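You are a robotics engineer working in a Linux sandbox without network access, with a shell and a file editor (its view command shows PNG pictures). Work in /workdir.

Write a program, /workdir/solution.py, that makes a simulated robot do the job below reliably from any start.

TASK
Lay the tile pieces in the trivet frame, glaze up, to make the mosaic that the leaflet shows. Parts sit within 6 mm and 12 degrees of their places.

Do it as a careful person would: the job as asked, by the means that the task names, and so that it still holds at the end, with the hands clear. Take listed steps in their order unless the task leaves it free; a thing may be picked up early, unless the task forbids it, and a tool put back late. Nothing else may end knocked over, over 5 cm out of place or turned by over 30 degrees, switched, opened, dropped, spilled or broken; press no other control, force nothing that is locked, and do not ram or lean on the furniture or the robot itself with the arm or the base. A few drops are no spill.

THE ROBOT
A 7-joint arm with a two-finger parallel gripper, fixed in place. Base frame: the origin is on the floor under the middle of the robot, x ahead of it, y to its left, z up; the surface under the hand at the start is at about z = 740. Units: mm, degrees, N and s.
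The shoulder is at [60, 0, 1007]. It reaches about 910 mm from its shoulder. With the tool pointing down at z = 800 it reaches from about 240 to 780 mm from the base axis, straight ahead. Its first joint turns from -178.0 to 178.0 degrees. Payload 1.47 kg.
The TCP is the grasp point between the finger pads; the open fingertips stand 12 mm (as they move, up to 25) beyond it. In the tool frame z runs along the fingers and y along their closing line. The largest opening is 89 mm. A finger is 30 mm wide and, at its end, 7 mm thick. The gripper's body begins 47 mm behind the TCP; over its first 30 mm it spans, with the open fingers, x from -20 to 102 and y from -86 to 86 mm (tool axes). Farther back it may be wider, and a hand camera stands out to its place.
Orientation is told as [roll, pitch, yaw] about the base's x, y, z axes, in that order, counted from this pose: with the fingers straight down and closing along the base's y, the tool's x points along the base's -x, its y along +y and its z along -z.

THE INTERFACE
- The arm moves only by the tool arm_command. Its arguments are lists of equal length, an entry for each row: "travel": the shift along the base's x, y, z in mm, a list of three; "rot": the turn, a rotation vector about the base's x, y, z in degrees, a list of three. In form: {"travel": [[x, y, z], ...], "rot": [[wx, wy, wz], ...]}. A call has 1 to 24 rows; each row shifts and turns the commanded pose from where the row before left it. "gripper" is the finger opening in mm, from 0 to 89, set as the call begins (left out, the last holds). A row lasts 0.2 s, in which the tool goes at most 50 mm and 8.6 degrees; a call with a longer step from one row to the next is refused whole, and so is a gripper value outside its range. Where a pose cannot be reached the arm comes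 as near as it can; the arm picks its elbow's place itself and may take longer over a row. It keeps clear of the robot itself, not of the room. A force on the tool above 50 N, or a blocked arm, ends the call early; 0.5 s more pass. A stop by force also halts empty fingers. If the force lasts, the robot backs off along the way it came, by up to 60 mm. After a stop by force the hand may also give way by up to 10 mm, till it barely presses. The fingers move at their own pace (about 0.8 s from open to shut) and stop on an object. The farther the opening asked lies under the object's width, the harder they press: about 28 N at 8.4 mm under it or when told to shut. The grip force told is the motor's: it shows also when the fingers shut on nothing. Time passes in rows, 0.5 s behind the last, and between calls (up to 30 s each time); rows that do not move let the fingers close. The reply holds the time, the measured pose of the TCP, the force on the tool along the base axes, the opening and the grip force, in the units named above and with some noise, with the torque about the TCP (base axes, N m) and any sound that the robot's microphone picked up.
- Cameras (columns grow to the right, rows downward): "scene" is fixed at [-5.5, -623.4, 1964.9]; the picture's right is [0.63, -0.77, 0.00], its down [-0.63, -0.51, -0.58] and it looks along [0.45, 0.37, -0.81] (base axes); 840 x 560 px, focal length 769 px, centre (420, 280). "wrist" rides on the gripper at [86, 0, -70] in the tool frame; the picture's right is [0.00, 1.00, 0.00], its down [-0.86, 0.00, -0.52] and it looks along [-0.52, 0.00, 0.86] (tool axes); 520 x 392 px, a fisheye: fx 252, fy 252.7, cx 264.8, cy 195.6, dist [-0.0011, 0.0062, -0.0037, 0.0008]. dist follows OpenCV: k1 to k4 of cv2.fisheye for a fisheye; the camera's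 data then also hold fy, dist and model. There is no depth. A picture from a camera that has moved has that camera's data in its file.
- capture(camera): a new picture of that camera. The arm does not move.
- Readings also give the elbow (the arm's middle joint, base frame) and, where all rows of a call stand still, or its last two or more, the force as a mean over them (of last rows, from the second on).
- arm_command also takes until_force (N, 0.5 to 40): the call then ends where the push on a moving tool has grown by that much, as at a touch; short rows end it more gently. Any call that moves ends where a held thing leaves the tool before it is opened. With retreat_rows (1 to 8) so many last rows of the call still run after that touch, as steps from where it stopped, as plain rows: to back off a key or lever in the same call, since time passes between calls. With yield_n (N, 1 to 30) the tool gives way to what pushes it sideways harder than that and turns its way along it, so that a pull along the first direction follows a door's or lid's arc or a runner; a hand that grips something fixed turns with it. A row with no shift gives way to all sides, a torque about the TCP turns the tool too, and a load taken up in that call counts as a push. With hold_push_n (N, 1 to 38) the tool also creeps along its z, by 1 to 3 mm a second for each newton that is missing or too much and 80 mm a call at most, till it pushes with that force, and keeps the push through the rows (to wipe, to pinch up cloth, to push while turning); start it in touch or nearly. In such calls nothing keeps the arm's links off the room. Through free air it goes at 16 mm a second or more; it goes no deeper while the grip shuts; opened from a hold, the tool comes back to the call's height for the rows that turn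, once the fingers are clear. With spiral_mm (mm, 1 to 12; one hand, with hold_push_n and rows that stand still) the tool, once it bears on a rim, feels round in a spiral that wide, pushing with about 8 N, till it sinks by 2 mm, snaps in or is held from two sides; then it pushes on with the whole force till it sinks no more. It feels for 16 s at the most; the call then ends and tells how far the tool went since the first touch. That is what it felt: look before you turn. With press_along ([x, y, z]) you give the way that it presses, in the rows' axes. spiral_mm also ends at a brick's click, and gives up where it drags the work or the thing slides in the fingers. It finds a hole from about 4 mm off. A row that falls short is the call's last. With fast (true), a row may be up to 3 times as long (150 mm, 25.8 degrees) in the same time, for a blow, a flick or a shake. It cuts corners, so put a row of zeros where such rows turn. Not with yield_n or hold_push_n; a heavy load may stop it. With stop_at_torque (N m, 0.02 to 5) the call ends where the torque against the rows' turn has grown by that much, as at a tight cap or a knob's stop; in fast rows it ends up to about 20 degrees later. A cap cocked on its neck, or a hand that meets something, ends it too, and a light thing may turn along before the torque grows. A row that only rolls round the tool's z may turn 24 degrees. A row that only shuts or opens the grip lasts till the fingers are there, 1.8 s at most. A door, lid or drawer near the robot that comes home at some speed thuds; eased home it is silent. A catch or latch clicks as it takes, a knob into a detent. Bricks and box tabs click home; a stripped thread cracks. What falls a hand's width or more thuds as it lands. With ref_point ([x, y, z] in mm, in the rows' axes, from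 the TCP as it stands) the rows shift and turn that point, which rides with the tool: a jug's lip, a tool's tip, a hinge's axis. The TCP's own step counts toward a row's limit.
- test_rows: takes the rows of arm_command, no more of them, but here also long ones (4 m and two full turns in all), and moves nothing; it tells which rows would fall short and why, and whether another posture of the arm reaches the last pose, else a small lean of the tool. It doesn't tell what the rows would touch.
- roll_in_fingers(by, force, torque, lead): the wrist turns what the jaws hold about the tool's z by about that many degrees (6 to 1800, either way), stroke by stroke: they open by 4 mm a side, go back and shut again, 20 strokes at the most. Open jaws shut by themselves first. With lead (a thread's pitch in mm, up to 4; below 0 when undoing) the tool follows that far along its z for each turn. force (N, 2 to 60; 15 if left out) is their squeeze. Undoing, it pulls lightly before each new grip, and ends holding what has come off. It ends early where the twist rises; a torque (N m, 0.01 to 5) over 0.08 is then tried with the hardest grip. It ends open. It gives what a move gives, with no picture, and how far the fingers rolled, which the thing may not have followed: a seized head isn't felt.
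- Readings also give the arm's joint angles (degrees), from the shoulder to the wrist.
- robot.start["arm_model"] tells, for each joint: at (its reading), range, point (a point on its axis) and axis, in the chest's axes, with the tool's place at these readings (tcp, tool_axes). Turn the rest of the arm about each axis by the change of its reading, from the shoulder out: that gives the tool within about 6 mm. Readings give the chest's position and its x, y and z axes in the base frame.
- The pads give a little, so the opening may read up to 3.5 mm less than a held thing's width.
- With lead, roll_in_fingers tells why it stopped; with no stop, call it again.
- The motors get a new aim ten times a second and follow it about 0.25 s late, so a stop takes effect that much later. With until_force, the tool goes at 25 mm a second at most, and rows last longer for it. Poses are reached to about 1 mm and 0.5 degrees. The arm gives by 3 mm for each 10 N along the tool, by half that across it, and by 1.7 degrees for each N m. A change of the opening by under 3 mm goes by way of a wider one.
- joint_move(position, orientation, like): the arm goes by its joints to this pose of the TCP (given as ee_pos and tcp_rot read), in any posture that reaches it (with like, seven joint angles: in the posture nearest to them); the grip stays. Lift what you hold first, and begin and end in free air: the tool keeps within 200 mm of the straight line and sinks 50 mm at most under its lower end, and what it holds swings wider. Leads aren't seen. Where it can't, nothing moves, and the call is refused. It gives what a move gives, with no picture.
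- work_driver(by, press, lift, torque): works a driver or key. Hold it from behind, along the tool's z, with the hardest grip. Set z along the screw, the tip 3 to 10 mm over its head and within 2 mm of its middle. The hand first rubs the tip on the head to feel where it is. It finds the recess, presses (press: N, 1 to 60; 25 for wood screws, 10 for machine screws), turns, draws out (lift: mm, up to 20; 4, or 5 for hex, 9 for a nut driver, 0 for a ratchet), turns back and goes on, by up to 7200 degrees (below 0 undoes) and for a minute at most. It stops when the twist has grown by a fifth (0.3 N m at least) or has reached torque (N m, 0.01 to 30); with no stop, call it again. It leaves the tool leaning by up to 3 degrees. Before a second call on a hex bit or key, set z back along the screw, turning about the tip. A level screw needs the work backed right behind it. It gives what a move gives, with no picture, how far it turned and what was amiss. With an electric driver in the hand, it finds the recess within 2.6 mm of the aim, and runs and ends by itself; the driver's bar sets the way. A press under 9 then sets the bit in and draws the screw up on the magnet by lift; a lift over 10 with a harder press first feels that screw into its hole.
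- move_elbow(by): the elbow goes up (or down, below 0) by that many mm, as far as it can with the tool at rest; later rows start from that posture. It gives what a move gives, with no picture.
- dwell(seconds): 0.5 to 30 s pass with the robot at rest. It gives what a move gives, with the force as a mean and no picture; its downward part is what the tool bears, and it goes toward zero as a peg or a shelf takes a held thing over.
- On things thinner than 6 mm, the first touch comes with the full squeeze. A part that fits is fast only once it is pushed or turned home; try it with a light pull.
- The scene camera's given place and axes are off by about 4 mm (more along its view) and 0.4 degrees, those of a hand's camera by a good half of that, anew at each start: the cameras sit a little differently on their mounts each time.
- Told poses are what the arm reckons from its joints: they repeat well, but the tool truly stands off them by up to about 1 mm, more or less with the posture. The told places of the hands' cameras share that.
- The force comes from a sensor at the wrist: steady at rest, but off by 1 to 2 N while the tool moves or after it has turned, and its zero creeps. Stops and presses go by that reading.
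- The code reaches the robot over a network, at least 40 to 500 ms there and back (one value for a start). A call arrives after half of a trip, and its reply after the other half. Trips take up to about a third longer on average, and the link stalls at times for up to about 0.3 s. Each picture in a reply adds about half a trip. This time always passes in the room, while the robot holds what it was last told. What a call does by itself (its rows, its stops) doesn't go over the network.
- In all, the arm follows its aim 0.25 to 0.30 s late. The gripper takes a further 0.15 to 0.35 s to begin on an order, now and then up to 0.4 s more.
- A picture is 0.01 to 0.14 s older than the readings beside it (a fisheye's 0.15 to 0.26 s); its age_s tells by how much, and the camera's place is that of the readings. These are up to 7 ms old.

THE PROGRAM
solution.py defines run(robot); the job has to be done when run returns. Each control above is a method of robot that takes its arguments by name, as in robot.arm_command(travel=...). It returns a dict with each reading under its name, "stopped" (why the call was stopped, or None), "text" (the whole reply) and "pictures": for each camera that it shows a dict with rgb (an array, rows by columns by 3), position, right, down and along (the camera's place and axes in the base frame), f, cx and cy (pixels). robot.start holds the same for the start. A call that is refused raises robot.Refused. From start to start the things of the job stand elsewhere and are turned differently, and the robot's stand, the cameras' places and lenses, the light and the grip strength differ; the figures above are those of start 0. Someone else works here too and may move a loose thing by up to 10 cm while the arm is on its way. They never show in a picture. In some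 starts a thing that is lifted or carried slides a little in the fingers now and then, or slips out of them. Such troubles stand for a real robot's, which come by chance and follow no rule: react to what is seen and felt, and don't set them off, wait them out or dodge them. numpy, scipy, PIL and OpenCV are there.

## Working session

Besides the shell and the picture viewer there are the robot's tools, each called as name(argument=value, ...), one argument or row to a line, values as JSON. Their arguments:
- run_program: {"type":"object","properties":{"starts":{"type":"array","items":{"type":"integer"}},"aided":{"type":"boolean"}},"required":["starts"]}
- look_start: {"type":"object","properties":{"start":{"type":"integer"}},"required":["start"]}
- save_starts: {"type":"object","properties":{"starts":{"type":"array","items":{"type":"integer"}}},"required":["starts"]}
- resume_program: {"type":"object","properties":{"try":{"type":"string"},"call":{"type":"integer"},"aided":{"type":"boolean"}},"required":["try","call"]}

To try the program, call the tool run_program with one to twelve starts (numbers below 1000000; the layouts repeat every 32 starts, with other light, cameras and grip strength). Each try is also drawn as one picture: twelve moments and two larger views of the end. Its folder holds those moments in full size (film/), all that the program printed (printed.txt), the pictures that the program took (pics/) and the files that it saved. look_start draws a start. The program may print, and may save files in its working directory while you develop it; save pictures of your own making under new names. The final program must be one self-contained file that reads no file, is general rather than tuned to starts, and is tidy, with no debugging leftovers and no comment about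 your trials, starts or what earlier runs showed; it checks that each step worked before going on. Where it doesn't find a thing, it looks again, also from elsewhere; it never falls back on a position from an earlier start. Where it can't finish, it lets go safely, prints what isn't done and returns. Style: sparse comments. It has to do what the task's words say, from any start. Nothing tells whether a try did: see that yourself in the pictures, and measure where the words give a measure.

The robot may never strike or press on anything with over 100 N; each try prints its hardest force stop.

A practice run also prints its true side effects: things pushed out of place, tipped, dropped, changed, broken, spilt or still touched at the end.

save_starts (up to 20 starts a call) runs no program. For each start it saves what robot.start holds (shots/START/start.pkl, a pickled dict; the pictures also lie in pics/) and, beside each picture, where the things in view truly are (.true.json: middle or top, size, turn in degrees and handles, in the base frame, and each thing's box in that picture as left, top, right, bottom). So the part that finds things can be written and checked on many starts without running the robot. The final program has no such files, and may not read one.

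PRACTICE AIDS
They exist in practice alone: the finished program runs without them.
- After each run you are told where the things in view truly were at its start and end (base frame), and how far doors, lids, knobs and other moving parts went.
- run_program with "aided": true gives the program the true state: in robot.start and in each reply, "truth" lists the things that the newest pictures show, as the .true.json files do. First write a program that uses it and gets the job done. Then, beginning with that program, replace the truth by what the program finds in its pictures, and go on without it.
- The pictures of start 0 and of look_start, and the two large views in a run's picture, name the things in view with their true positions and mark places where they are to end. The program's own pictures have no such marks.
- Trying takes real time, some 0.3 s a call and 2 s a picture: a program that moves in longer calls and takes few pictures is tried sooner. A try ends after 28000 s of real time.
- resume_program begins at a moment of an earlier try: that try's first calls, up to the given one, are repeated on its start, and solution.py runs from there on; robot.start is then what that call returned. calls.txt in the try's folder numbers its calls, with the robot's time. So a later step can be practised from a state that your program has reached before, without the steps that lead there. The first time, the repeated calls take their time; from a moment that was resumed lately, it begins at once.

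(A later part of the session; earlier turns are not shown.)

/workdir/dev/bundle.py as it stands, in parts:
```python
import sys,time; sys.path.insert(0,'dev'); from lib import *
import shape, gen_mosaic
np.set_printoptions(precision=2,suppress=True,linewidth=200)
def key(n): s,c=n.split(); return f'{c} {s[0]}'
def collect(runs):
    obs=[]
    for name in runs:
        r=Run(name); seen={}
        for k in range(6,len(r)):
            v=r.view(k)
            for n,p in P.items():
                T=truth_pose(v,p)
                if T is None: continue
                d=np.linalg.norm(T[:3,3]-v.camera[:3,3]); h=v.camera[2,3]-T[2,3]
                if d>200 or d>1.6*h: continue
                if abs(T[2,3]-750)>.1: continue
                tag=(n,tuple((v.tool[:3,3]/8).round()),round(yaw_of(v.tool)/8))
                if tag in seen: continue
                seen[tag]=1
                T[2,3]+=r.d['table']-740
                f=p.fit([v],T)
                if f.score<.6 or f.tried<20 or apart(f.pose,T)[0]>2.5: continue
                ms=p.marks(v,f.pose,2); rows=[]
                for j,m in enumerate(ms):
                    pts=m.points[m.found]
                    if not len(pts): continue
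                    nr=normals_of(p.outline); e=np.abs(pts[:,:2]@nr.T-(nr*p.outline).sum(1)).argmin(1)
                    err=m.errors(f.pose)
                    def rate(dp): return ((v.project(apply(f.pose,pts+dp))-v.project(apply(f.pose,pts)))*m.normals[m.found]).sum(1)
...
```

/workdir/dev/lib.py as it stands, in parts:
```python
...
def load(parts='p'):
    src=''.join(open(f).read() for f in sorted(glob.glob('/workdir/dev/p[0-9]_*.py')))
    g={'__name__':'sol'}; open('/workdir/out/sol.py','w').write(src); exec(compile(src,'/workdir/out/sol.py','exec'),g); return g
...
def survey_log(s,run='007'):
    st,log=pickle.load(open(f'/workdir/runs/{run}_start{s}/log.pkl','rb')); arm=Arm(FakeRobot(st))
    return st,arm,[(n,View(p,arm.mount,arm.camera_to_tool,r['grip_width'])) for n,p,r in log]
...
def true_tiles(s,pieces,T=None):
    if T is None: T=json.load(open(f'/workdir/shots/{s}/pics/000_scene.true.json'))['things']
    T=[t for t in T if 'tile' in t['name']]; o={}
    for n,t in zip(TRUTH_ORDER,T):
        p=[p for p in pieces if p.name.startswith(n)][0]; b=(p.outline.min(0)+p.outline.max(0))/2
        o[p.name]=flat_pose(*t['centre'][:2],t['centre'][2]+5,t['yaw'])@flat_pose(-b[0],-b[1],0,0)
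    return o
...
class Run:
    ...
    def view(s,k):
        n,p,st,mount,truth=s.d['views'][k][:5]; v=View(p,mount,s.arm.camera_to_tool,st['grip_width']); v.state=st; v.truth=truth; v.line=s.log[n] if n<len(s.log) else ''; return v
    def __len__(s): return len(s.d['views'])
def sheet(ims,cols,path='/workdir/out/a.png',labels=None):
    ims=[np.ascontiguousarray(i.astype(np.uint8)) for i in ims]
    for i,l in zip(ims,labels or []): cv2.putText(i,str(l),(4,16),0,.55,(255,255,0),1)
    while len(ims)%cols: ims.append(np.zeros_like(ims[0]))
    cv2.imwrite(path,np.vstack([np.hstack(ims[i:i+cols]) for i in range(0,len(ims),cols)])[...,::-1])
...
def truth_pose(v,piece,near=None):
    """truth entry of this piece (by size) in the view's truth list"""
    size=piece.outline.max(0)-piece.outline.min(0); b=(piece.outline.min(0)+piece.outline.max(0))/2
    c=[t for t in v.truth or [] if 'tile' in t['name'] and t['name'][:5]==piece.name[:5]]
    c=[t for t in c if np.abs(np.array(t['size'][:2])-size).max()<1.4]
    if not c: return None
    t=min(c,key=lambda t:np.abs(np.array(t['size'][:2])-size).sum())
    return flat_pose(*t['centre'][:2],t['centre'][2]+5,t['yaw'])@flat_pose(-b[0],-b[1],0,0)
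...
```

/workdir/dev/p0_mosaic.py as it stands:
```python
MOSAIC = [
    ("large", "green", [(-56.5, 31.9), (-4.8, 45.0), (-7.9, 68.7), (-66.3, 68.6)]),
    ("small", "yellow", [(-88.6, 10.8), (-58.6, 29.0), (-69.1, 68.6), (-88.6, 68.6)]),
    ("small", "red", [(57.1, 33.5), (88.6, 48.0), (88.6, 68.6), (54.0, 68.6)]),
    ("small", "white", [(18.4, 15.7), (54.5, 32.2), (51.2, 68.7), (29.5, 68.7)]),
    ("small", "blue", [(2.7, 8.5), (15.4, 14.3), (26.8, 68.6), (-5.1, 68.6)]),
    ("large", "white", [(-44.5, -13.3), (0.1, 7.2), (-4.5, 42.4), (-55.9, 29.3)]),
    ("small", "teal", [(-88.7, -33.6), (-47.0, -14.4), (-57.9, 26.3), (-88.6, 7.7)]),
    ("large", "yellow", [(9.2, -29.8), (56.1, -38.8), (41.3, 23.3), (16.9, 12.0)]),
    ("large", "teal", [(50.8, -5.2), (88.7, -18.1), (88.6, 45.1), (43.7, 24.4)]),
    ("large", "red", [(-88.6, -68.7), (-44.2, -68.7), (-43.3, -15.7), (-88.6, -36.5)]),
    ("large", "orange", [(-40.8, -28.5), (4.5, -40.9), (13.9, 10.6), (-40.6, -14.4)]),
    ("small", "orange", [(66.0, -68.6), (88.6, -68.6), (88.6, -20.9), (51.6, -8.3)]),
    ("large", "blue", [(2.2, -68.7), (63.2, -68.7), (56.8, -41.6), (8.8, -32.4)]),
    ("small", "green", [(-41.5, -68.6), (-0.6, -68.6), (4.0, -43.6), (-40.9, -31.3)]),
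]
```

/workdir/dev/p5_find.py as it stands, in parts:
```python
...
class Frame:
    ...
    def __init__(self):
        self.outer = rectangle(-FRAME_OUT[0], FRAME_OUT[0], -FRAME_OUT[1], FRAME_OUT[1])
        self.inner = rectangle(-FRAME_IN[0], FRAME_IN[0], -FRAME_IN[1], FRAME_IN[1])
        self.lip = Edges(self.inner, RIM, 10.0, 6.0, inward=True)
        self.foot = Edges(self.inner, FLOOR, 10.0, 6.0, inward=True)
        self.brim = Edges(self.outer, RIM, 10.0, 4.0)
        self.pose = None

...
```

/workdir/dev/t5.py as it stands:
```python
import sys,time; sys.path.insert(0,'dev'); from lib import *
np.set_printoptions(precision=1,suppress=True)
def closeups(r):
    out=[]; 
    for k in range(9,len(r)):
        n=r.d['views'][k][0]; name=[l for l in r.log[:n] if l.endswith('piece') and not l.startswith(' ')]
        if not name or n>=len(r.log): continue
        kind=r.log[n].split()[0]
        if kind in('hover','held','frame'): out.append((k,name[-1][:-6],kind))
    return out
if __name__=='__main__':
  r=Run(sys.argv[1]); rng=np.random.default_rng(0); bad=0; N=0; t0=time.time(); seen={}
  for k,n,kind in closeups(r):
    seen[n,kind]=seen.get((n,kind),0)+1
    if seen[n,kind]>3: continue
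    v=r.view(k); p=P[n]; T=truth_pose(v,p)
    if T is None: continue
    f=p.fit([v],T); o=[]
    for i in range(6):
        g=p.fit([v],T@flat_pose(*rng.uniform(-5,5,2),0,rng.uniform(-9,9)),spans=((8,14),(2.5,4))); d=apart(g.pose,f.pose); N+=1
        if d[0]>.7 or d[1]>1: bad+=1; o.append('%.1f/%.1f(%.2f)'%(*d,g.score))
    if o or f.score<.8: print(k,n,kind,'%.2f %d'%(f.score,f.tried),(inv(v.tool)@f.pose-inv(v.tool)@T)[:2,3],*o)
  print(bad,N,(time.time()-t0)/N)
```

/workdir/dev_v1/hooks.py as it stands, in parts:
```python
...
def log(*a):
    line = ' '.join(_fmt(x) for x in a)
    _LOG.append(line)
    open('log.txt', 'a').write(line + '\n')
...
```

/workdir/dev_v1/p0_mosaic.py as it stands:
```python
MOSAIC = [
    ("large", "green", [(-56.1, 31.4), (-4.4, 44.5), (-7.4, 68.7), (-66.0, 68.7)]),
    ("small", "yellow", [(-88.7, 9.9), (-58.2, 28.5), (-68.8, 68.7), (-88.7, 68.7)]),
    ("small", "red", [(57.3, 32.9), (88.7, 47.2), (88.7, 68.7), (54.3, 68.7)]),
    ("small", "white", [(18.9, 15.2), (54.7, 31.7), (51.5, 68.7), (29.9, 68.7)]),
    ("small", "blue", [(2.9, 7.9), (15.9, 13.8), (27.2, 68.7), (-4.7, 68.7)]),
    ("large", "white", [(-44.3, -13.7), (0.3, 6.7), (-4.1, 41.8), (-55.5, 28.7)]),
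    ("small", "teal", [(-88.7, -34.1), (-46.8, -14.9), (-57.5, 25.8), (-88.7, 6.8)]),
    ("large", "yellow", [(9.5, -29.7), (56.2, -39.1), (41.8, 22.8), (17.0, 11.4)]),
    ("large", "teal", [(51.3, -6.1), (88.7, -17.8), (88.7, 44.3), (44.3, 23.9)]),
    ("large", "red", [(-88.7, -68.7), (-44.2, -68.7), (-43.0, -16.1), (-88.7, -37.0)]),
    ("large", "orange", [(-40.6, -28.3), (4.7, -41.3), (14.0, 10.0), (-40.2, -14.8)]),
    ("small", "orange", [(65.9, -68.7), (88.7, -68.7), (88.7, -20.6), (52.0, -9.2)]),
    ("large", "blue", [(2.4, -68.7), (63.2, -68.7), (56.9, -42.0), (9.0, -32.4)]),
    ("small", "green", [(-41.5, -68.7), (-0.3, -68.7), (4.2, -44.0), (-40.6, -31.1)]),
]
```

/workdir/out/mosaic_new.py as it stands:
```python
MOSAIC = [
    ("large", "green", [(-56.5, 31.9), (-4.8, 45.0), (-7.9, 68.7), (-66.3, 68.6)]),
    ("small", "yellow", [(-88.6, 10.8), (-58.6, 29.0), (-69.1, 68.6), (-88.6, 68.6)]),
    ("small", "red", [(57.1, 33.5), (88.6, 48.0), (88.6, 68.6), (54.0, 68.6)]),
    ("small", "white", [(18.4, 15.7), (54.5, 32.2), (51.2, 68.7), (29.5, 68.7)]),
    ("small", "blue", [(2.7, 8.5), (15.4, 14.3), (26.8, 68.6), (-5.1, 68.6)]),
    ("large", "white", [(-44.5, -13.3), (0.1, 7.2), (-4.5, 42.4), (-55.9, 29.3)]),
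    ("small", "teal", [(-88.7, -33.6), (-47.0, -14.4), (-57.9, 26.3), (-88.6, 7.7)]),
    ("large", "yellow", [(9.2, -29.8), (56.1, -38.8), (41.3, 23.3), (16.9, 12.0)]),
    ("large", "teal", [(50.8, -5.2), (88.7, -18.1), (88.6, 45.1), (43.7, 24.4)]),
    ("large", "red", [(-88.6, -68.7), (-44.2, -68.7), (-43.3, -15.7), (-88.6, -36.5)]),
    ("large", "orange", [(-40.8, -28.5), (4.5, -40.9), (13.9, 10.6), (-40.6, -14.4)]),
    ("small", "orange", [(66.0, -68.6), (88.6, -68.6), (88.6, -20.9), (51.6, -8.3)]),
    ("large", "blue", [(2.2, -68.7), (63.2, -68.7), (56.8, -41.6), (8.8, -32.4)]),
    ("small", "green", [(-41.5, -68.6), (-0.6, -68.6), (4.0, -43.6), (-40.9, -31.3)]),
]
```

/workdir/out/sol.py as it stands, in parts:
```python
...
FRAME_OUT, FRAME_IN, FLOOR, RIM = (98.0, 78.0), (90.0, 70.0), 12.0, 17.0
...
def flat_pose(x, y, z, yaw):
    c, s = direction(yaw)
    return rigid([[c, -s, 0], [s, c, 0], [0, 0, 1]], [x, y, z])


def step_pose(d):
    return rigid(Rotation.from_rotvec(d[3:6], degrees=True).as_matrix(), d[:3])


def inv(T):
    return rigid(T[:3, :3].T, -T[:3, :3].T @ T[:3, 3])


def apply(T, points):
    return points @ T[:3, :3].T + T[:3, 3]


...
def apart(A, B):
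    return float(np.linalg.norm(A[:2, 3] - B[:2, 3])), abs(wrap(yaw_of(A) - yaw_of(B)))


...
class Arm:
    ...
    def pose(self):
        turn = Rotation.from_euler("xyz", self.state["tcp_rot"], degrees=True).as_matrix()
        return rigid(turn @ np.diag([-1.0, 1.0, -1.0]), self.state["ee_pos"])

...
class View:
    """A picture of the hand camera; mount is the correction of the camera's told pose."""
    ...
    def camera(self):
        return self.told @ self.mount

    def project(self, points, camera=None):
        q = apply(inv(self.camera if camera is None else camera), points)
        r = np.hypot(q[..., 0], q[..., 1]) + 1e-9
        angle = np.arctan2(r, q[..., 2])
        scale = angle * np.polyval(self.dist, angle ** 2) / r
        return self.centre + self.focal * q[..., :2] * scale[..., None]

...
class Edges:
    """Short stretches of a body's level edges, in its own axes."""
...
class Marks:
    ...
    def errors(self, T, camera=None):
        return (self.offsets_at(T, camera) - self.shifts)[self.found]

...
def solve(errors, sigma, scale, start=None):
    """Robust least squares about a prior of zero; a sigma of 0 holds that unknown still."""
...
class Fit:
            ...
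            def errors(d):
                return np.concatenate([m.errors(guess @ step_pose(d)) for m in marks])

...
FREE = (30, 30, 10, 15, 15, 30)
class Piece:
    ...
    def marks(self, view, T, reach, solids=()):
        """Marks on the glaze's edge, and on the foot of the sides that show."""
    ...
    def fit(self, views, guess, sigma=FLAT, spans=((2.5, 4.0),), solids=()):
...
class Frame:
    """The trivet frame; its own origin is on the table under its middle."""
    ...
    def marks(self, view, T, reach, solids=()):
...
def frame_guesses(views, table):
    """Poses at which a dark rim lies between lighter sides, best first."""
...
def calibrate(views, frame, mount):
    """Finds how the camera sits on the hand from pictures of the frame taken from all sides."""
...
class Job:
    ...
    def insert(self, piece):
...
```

View /workdir/out/a.png

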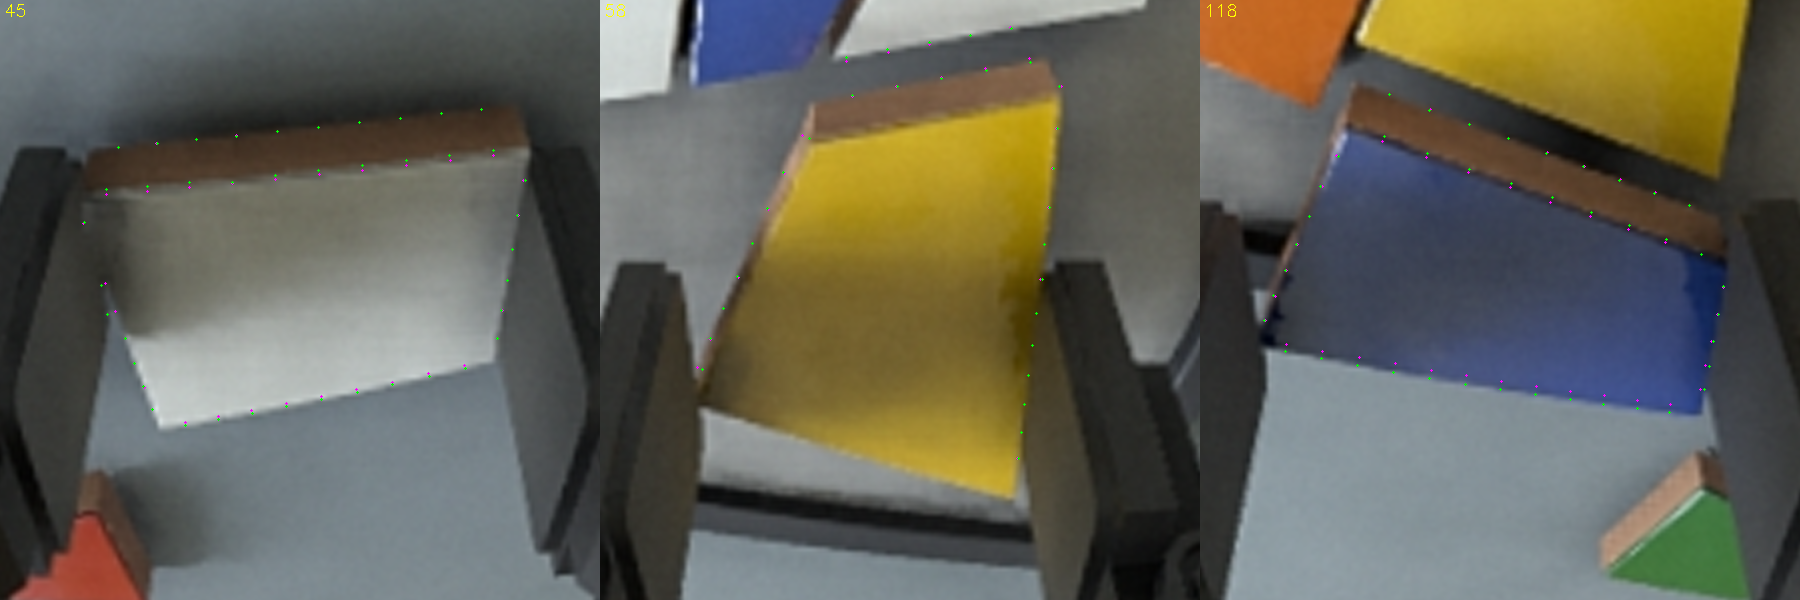

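```bash
cd /workdir; python - <<'E'
import sys; sys.path.insert(0,'dev'); from lib import *
from t5 import closeups
np.set_printoptions(precision=1,suppress=True)
r=Run('008'); seen={}
for k,n,kind in closeups(r):
    if kind!='held': continue
    v=r.view(k); p=P[n]; T=truth_pose(v,p)
    t=min([t for t in v.truth if 'tile' in t['name']],key=lambda t:np.linalg.norm(np.array(t['centre'])-T[:3,3]))
    f=p.fit([v],T,FREE,spans=((1,2),)); h=inv(v.tool)@f.pose; h0=inv(v.tool)@T
    n_=v.tool[:3,:3].T@f.pose[:3,2]-v.tool[:3,:3].T@[0,0,1]
    print(k,n,t['tilt'],t['foot_top_z'],'free %.2f'%f.score,h[:3,3]-h0[:3,3],np.degrees(n_[:2]),'true in tool',h0[:3,3])
E
```

```text
10 large green 0 [740.0, 750.0] free 0.92 [-0.6  1.   0. ] [ 0.9 -0.1] true in tool [-15.6   2.   20. ]
11 large green 0 [769.0, 779.0] free 0.92 [-0.7  0.6 -0.3] [ 1.1 -0.9] true in tool [-15.7   2.4  20.6]
12 large green 0 [766.0, 776.0] free 1.00 [-1.  -0.5  0.7] [ 1.6 -0.8] true in tool [-15.5   3.4  19.9]
15 small yellow 0 [740.0, 750.0] free 0.90 [-1.8  0.1 -0.3] [ 0.4 -0.2] true in tool [ 6.3 -3.1 20.1]
16 small yellow 0 [770.0, 780.0] free 0.87 [-1.5  0.6  0.4] [1.9 0. ] true in tool [ 5.8 -3.7 20.2]
17 small yellow 0 [767.0, 777.0] free 0.90 [-1.5  0.8 -0. ] [ 1.  -0.2] true in tool [ 6.3 -3.8 19.9]
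20 small red 0 [740.0, 750.0] free 0.96 [-1.2  1.  -0.2] [ 0.1 -0.5] true in tool [-1.7 -4.  20. ]
23 small red 0 [740.0, 750.0] free 0.93 [-0.3  0.7 -0.3] [-0.3 -0.2] true in tool [-3.  -3.7 20.2]
26 small red 0 [740.0, 750.0] free 0.96 [-1.2  1.1 -0.4] [-0.2  0.3] true in tool [-2.4 -4.  19.7]
29 small red 0 [740.0, 750.0] free 0.96 [-0.3  0.4 -0.8] [-0.5  0.3] true in tool [-2.5 -3.4 19.6]
31 small white 0 [740.0, 750.0] free 0.91 [-1.1  0.3  0.1] [ 0.2 -0.9] true in tool [ 0.8 -3.3 19.7]
32 small white 0 [770.0, 780.0] free 0.94 [-1.9  0.5  1.1] [ 2.1 -2.3] true in tool [ 1.5 -3.6 19.5]
33 small white 0 [766.0, 776.0] free 0.94 [-2.4  0.1  1.2] [ 2.3 -1.3] true in tool [ 2.1 -3.2 19.4]
40 small blue 0 [740.0, 750.0] free 0.94 [-1.5  0.7  0.4] [0.9 0.5] true in tool [-9.9 -4.6 19.1]
41 small blue 0 [769.0, 780.0] free 0.94 [-0.7  1.2  0.4] [1.  0.3] true in tool [-10.2  -4.9  18.6]
42 small blue 0 [766.0, 776.0] free 0.92 [-1.7  0.1 -0. ] [1.1 0.4] true in tool [-9.7 -3.8 19.8]
45 large white 0 [741.0, 751.0] free 0.95 [-1.7 -0.6  0.5] [ 2.1 -0.1] true in tool [-5.7  0.8 16.7]
46 large white 0 [771.0, 781.0] free 0.95 [-1.9 -0.2  0.8] [ 2.2 -0.1] true in tool [-5.5  0.4 16.4]
47 large white 0 [766.0, 777.0] free 0.91 [-1.9  0.4  0.9] [ 2.2 -0.1] true in tool [-5.4 -0.2 16.1]
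51 small teal 0 [740.0, 750.0] free 0.97 [-1.3  0.4 -0.2] [ 0.4 -0.4] true in tool [ 3.5 -2.6 21. ]
52 small teal 0 [770.0, 780.0] free 1.00 [-0.8  0.1 -0.5] [ 1. -1.] true in tool [ 3.2 -2.2 21.2]
53 small teal 0 [766.0, 776.0] free 1.00 [-1.7  0.6  0.1] [ 1. -0.] true in tool [ 3.9 -2.7 21.2]
56 large yellow 0 [740.0, 750.0] free 0.92 [-0.8  0.2 -0.8] [0.3 0.5] true in tool [ 5.9  4.5 20.8]
57 large yellow 0 [770.0, 780.0] free 0.95 [-1.6  0.2  1.4] [2.  1.3] true in tool [ 6.1  4.8 19.9]
58 large yellow 5 [766.0, 783.0] free 0.95 [-1.9 -0.2 -0.6] [-2.7 -4.3] true in tool [ 7.1  4.7 20.3]
61 large teal 0 [740.0, 750.0] free 0.96 [-1.   1.1 -0.1] [1.  1.1] true in tool [-0.4  5.9 17.9]
62 large teal 0 [770.0, 780.0] free 0.98 [-1.   0.2  0.1] [1.4 1. ] true in tool [-0.3  6.7 17.8]
63 large teal 2 [763.0, 775.0] free 1.00 [-0.1 -0.7 -0.1] [ 1.6 -0.5] true in tool [-0.8  7.6 17.3]
105 large orange 0 [740.0, 750.0] free 0.98 [ 0.8 -0.4 -2.6] [-3.1  0.2] true in tool [ 0.6  4.6 18.9]
108 large orange 0 [740.0, 750.0] free 1.00 [-1.1 -0.6 -0.2] [-0.   0.5] true in tool [ 1.4  6.5 19.5]
109 large orange 0 [770.0, 780.0] free 0.86 [-0.6 -0.2 -0.3] [-0.1  0.1] true in tool [ 1.1  6.1 19.5]
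110 large orange 0 [767.0, 777.0] free 1.00 [-0.7 -0.8  0.1] [ 0.3 -0.3] true in tool [ 1.3  6.8 19.2]
116 large blue 0 [740.0, 750.0] free 0.95 [-0.7 -0.5  0.5] [1.8 0.2] true in tool [ 0.5  2.5 17.2]
117 large blue 0 [770.0, 780.0] free 0.98 [-0.2  0.   0.4] [1.3 0.9] true in tool [ 0.2  2.  17. ]
118 large blue 3 [760.0, 773.0] free 0.98 [-0.3  0.6 -0.8] [3.7 0.5] true in tool [ 0.3  1.3 18.2]
121 small green 0 [740.0, 750.0] free 1.00 [-1.  -0.2  0.3] [ 2.5 -0.4] true in tool [ 0.5 -2.1 19.5]
122 small green 0 [770.0, 780.0] free 0.97 [-1.5  0.6  1. ] [ 2.6 -0.6] true in tool [ 1.  -2.9 18.8]
123 small green 0 [767.0, 777.0] free 0.97 [-1.8 -0.   0.6] [ 2.3 -0.9] true in tool [ 1.4 -2.2 19.2]
```

```bash
cd /workdir; cat > dev/calcheck.py <<'E'
import sys,time; sys.path.insert(0,'dev'); from lib import *
np.set_printoptions(precision=2,suppress=True,linewidth=200)
pieces=list(P.values())
def data007(s):
    st,arm,V=survey_log(s); views=[v for n,v in V]; tt=true_tiles(s,pieces)
    t=json.load(open(f'shots/{s}/pics/000_scene.true.json'))['things'][0]
    fr=Frame(); fr.pose=frame_guesses(views[:6],740.)[0]; calibrate(views,fr,arm.mount)
    return views,[tt]*len(views),fr,arm.mount,t
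def datarun(name,n=None):
    r=Run(name); n=n or [k for k in range(len(r)) if r.log[r.d['views'][k][0]].startswith('calib')][-1]+1
    views=[r.view(k) for k in range(n)]; mount=np.eye(4)
    for v in views: v.mount=mount
    t=[t for v in views for t in v.truth if 'frame' in t['name']][0]
    fr=Frame(); fr.pose=flat_pose(*t['centre'][:2],740,t['yaw']); calibrate(views,fr,mount)
    return views,[{p.name:truth_pose(v,p) for p in pieces} for v in views],fr,mount,t
def check(label,views,tts,fr,mount,t):
    nv=len(views); items=[]
    F0=flat_pose(*t['centre'][:2],740,t['yaw'])
    if apart(F0,fr.pose)[1]>90: F0=F0@flat_pose(0,0,0,180)
    for i,v in enumerate(views):
        for j,p in enumerate(pieces):
            T=tts[i][p.name]
            if T is None: continue
            d=np.linalg.norm(T[:3,3]-v.camera[:3,3]); h=v.camera[2,3]-750
            if d>1.5*h: continue
            f=p.fit([v],T)
            if f.score>.8 and f.tried>20 and apart(f.pose,T)[0]<3: items+= [(i,j,T,m,-1) for m in f.marks if m.found.any()]
        items+=[(i,14,F0,m,c) for c,m in enumerate(fr.marks(v,fr.pose,2)) if m.found.any()]
    N=6+6*nv+45+7; sig=np.r_[[3]*3,[.5]*3,([.4]*3+[.06]*3)*nv,[.3]*45,[2]*3,[1e-3]*3,1]
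    rows=[];E=[]
    for i,j,T,m,c in items:
        cam=views[i].told@mount; e=m.errors(T,cam); J=np.zeros((len(e),N))
        for k in range(6):
            J[:,k]=J[:,6+6*i+k]=(m.errors(T,cam@step_pose(.01*np.eye(6)[k]))-e)/.01
        for k,a in enumerate(np.eye(3)*.01): J[:,6+6*nv+3*j+k]=(m.errors(T@flat_pose(a[0],a[1],0,a[2]),cam)-e)/.01
        if c>=0:
            pts=m.points[m.found]; lim=np.array(FRAME_OUT if c==2 else FRAME_IN); ax=(np.abs(pts[:,:2])-lim).argmax(1); o=np.zeros_like(pts); o[np.arange(len(o)),ax]=np.sign(pts[np.arange(len(o)),ax])
            pr=lambda q:(views[i].project(apply(T,q),cam)*m.normals[m.found]).sum(1)
            J[:,N-7+c]=pr(pts+o)-pr(pts); J[:,N-4+c]=pr(pts+[0,0,1])-pr(pts)
        else: J[:,N-1]=1
        rows.append(J);E.append(e)
    J=np.vstack(rows);e=np.concatenate(E); w=np.ones(len(e))
    for it in range(8):
        A=J.T@(J*w[:,None])/.25+np.diag(sig**-2.); x=-np.linalg.solve(A,J.T@(w*e)/.25); w=1/(1+((e+J@x)/.8)**2)**2
    M=mount@step_pose(x[:6]); c2t=inv(views[0].told)@views[0].tool
    a,b=inv(c2t)@mount,inv(c2t)@M
    pt=np.array([0,0,20.]); seen=apply(inv(b),pt); ray=a[:3,:3]@seen; est=a[:3,3]+ray*(20-a[2,3])/ray[2]
    print(label,'cam shift in tool',b[:3,3]-a[:3,3],'rot',x[3:6],'in-hand bias',est[:2],'lip/foot/brim out',x[N-7:N-4],'tile px',x[N-1].round(2),'sd',np.sqrt(np.diag(np.linalg.inv(A)))[[0,1,2,3]])
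if __name__=='__main__':
    if len(sys.argv)==1:
        for s in (6,8,13,7,11): check(s,*data007(s))
    for n in sys.argv[1:] or ['008']: check(n,*datarun(n))
E
python dev/calcheck.py
```

```text
6 cam shift in tool [-0.57  0.06  0.48] rot [ 0.07 -0.02 -0.05] in-hand bias [-0.09 -0.06] lip/foot/brim out [ 0.61 -0.28 -0.46] tile px 0.05 sd [0.18 0.22 0.18 0.04]
8 cam shift in tool [0.07 0.71 0.62] rot [ 0.07 -0.08  0.  ] in-hand bias [-0.9  -0.54] lip/foot/brim out [ 0.01 -0.23 -0.54] tile px 0.01 sd [0.18 0.22 0.17 0.04]
13 cam shift in tool [-0.37 -0.28  0.58] rot [-0.03  0.04 -0.02] in-hand bias [-0.07  0.17] lip/foot/brim out [ 0.33 -0.2  -0.54] tile px 0.07 sd [0.2  0.21 0.17 0.04]
7 cam shift in tool [-0.33  0.84  0.7 ] rot [ 0.08 -0.06  0.01] in-hand bias [-0.57 -0.7 ] lip/foot/brim out [ 0.65 -0.3  -0.89] tile px 0.05 sd [0.2  0.23 0.19 0.04]
11 cam shift in tool [-0.65  0.24  0.71] rot [ 0.09  0.01 -0.01] in-hand bias [-0.29 -0.3 ] lip/foot/brim out [ 0.47 -0.27 -0.61] tile px 0.03 sd [0.19 0.22 0.17 0.04]Traceback (most recent call last):
  File "/workdir/dev/calcheck.py", line 52, in <module>
    for n in sys.argv[1:] or ['008']: check(n,*datarun(n))
                                               ~~~~~~~^^^
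  File "/workdir/dev/calcheck.py", line 10, in datarun
    r=Run(name); n=n or [k for k in range(len(r)) if r.log[r.d['views'][k][0]].startswith('calib')][-1]+1
                                                     ~~~~~^^^^^^^^^^^^^^^^^^^^
IndexError: list index out of range
```

```bash
cd /workdir; sed -i "s/if r.log\[r.d\['views'\]\[k\]\[0\]\].startswith('calib')/if (r.log+[''])[r.d['views'][k][0]].startswith('calib')/" dev/calcheck.py; python dev/calcheck.py 008; python - <<'E'
import sys; sys.path.insert(0,'dev'); from lib import *
r=Run('008'); v=r.view(12); im=cv2.resize(v.rgb[110:260,40:340],None,fx=5,fy=5,interpolation=cv2.INTER_CUBIC)
sheet([np.clip(im*1.5,0,255)],1)
E
```

```text
008 cam shift in tool [0.36 0.04 0.79] rot [-0.03  0.    0.04] in-hand bias [-1.   -0.03] lip/foot/brim out [ 0.13 -0.19 -0.46] tile px -0.01 sd [0.19 0.23 0.18 0.04]
```

View /workdir/out/a.png

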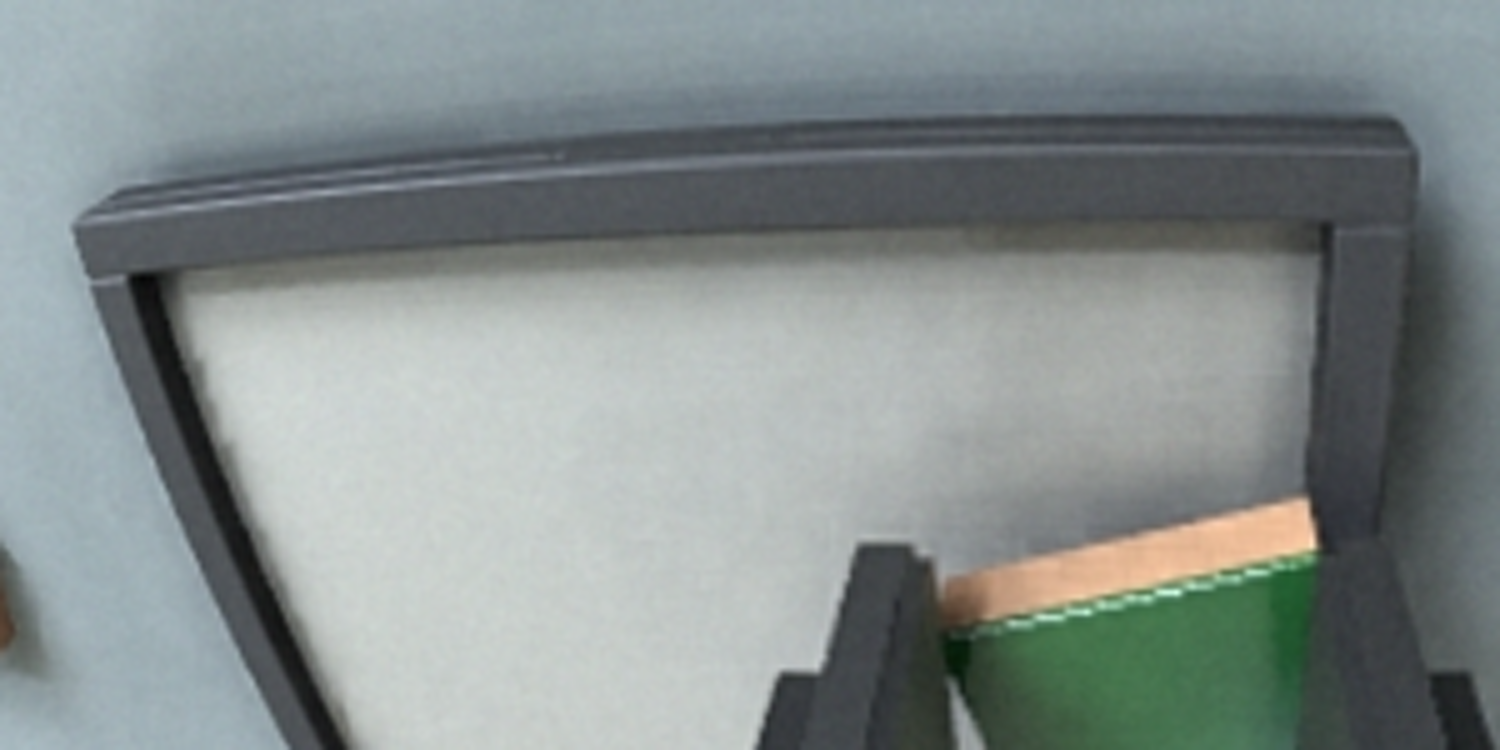

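```bash
cd /workdir; cat > dev/ed.py <<'E'
def sub(f,a,b):
    s=open('/workdir/dev/'+f).read(); assert s.count(a)==1,(f,s.count(a),a); open('/workdir/dev/'+f,'w').write(s.replace(a,b))
def block(f,start,end,new):
    s=open('/workdir/dev/'+f).read(); assert s.count(start)==1,(f,s.count(start),start); a=s.index(start); b=s.index(end,a+1) if end else len(s)
    open('/workdir/dev/'+f,'w').write(s[:a]+new+s[b:])
E
python - <<'E'
import sys; sys.path.insert(0,'dev'); from ed import *
block('p5_find.py','        self.lip = Edges','        self.pose = None','''        # The bars are rounded, so their edges show a little off the corners.
        outward = np.sign(self.inner)
        self.lip = Edges(self.inner + 0.35 * outward, RIM, 10.0, 6.0, inward=True)
        self.foot = Edges(self.inner - 0.25 * outward, FLOOR, 10.0, 6.0, inward=True)
        self.brim = Edges(self.outer - 0.55 * outward, RIM, 10.0, 4.0)
''')
sub('lib.py',"v=View(p,mount,s.arm","v=View(p,getattr(s,'mount',mount),s.arm")
sub('bundle.py',"r=Run(name); seen={}","r=Run(name); seen={}; r.mount=datarun(name)[3]")
sub('bundle.py',"import shape, gen_mosaic","import shape, gen_mosaic\nfrom calcheck import datarun")
sub('bundle.py',"                T[2,3]+=r.d['table']-740\n","")
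E
python dev/calcheck.py | cut -c1-170; python dev/bundle.py 008 | cut -c1-150 | sed 's/\[[^]]*\] \[/[/' ; cp out/mosaic_new.py dev/p0_mosaic.py
```

```text
6 cam shift in tool [-0.65 -0.07 -0.4 ] rot [ 0.16  0.   -0.02] in-hand bias [0.53 0.06] lip/foot/brim out [ 0.23 -0.05  0.07] tile px 0.07 sd [0.18 0.23 0.18 0.04]
8 cam shift in tool [-0.01  0.69 -0.15] rot [ 0.13 -0.08 -0.02] in-hand bias [-0.24 -0.54] lip/foot/brim out [-0.33  0.03  0.01] tile px 0.02 sd [0.18 0.22 0.17 0.04]
13 cam shift in tool [-0.42 -0.25 -0.13] rot [ 0.02  0.05 -0.03] in-hand bias [0.48 0.14] lip/foot/brim out [-0.02  0.06  0.01] tile px 0.07 sd [0.2  0.21 0.17 0.04]
7 cam shift in tool [-0.33  0.71 -0.13] rot [ 0.13 -0.03  0.02] in-hand bias [ 0.08 -0.63] lip/foot/brim out [ 0.33 -0.05 -0.35] tile px 0.06 sd [0.2  0.23 0.19 0.04]
11 cam shift in tool [-0.58  0.14 -0.06] rot [ 0.13  0.03 -0.  ] in-hand bias [ 0.25 -0.2 ] lip/foot/brim out [ 0.15 -0.01 -0.06] tile px 0.03 sd [0.19 0.22 0.17 0.04]
008 cam shift in tool [0.38 0.04 0.04] rot [0.02 0.   0.02] in-hand bias [-0.47 -0.04] lip/foot/brim out [-0.2   0.06  0.08] tile px -0.01 sd [0.19 0.23 0.18 0.04]
63 obs
cuts [ 0.47  0.72 -0.35 -0.08 -0.41 -0.17 -0.4  -0.58 -0.28 -0.29  0.81  0.56  0.62  0.57 -0.37 -0.   -0.27 -0.26 -0.38 -0.01 -0.27  0.33 -0.19  0.22 
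gap,wall [2.76 1.4 ] z facing, thin px, -, z bottom, z silh [0.22 0.29 0.43 0.2  2.   0.47 0.39]
class 0 422 mad 0.22 [  0   3  32  52 123 195  17   0   0   0]
class 1 240 mad 0.09 [  0   0   1   9 121 100   7   2   0   0]
class 2 1182 mad 0.09 [  4   3   0   2 660 489  22   1   1   0]
class 3 419 mad 0.14 [  0   4   1   6 195 206   7   0   0   0]
large green 2 [61.41 36.68] [61.0, 37.0]
small yellow 5 [30.05 57.67] [30.0, 58.0]
small red 9 [34.6  35.07] [35.0, 35.0]
small white 4 [35.91 52.88] [36.0, 53.0]
small blue 3 [31.78 60.12] [32.0, 60.0]
large white 5 [55.81 55.5 ] [56.0, 56.0]
small teal 8 [41.58 59.7 ] [42.0, 60.0]
large yellow 2 [46.78 62.05] [47.0, 62.0]
large teal 2 [44.84 63.  ] [45.0, 63.0]
large red 5 [45.23 52.93] [45.0, 53.0]
large orange 9 [54.65 51.41] [55.0, 51.0]
small orange 0 [37.   60.21] [37.0, 60.0]
large blue 6 [60.92 36.13] [61.0, 36.0]
small green 3 [45.39 37.25] [45.0, 37.0]
```

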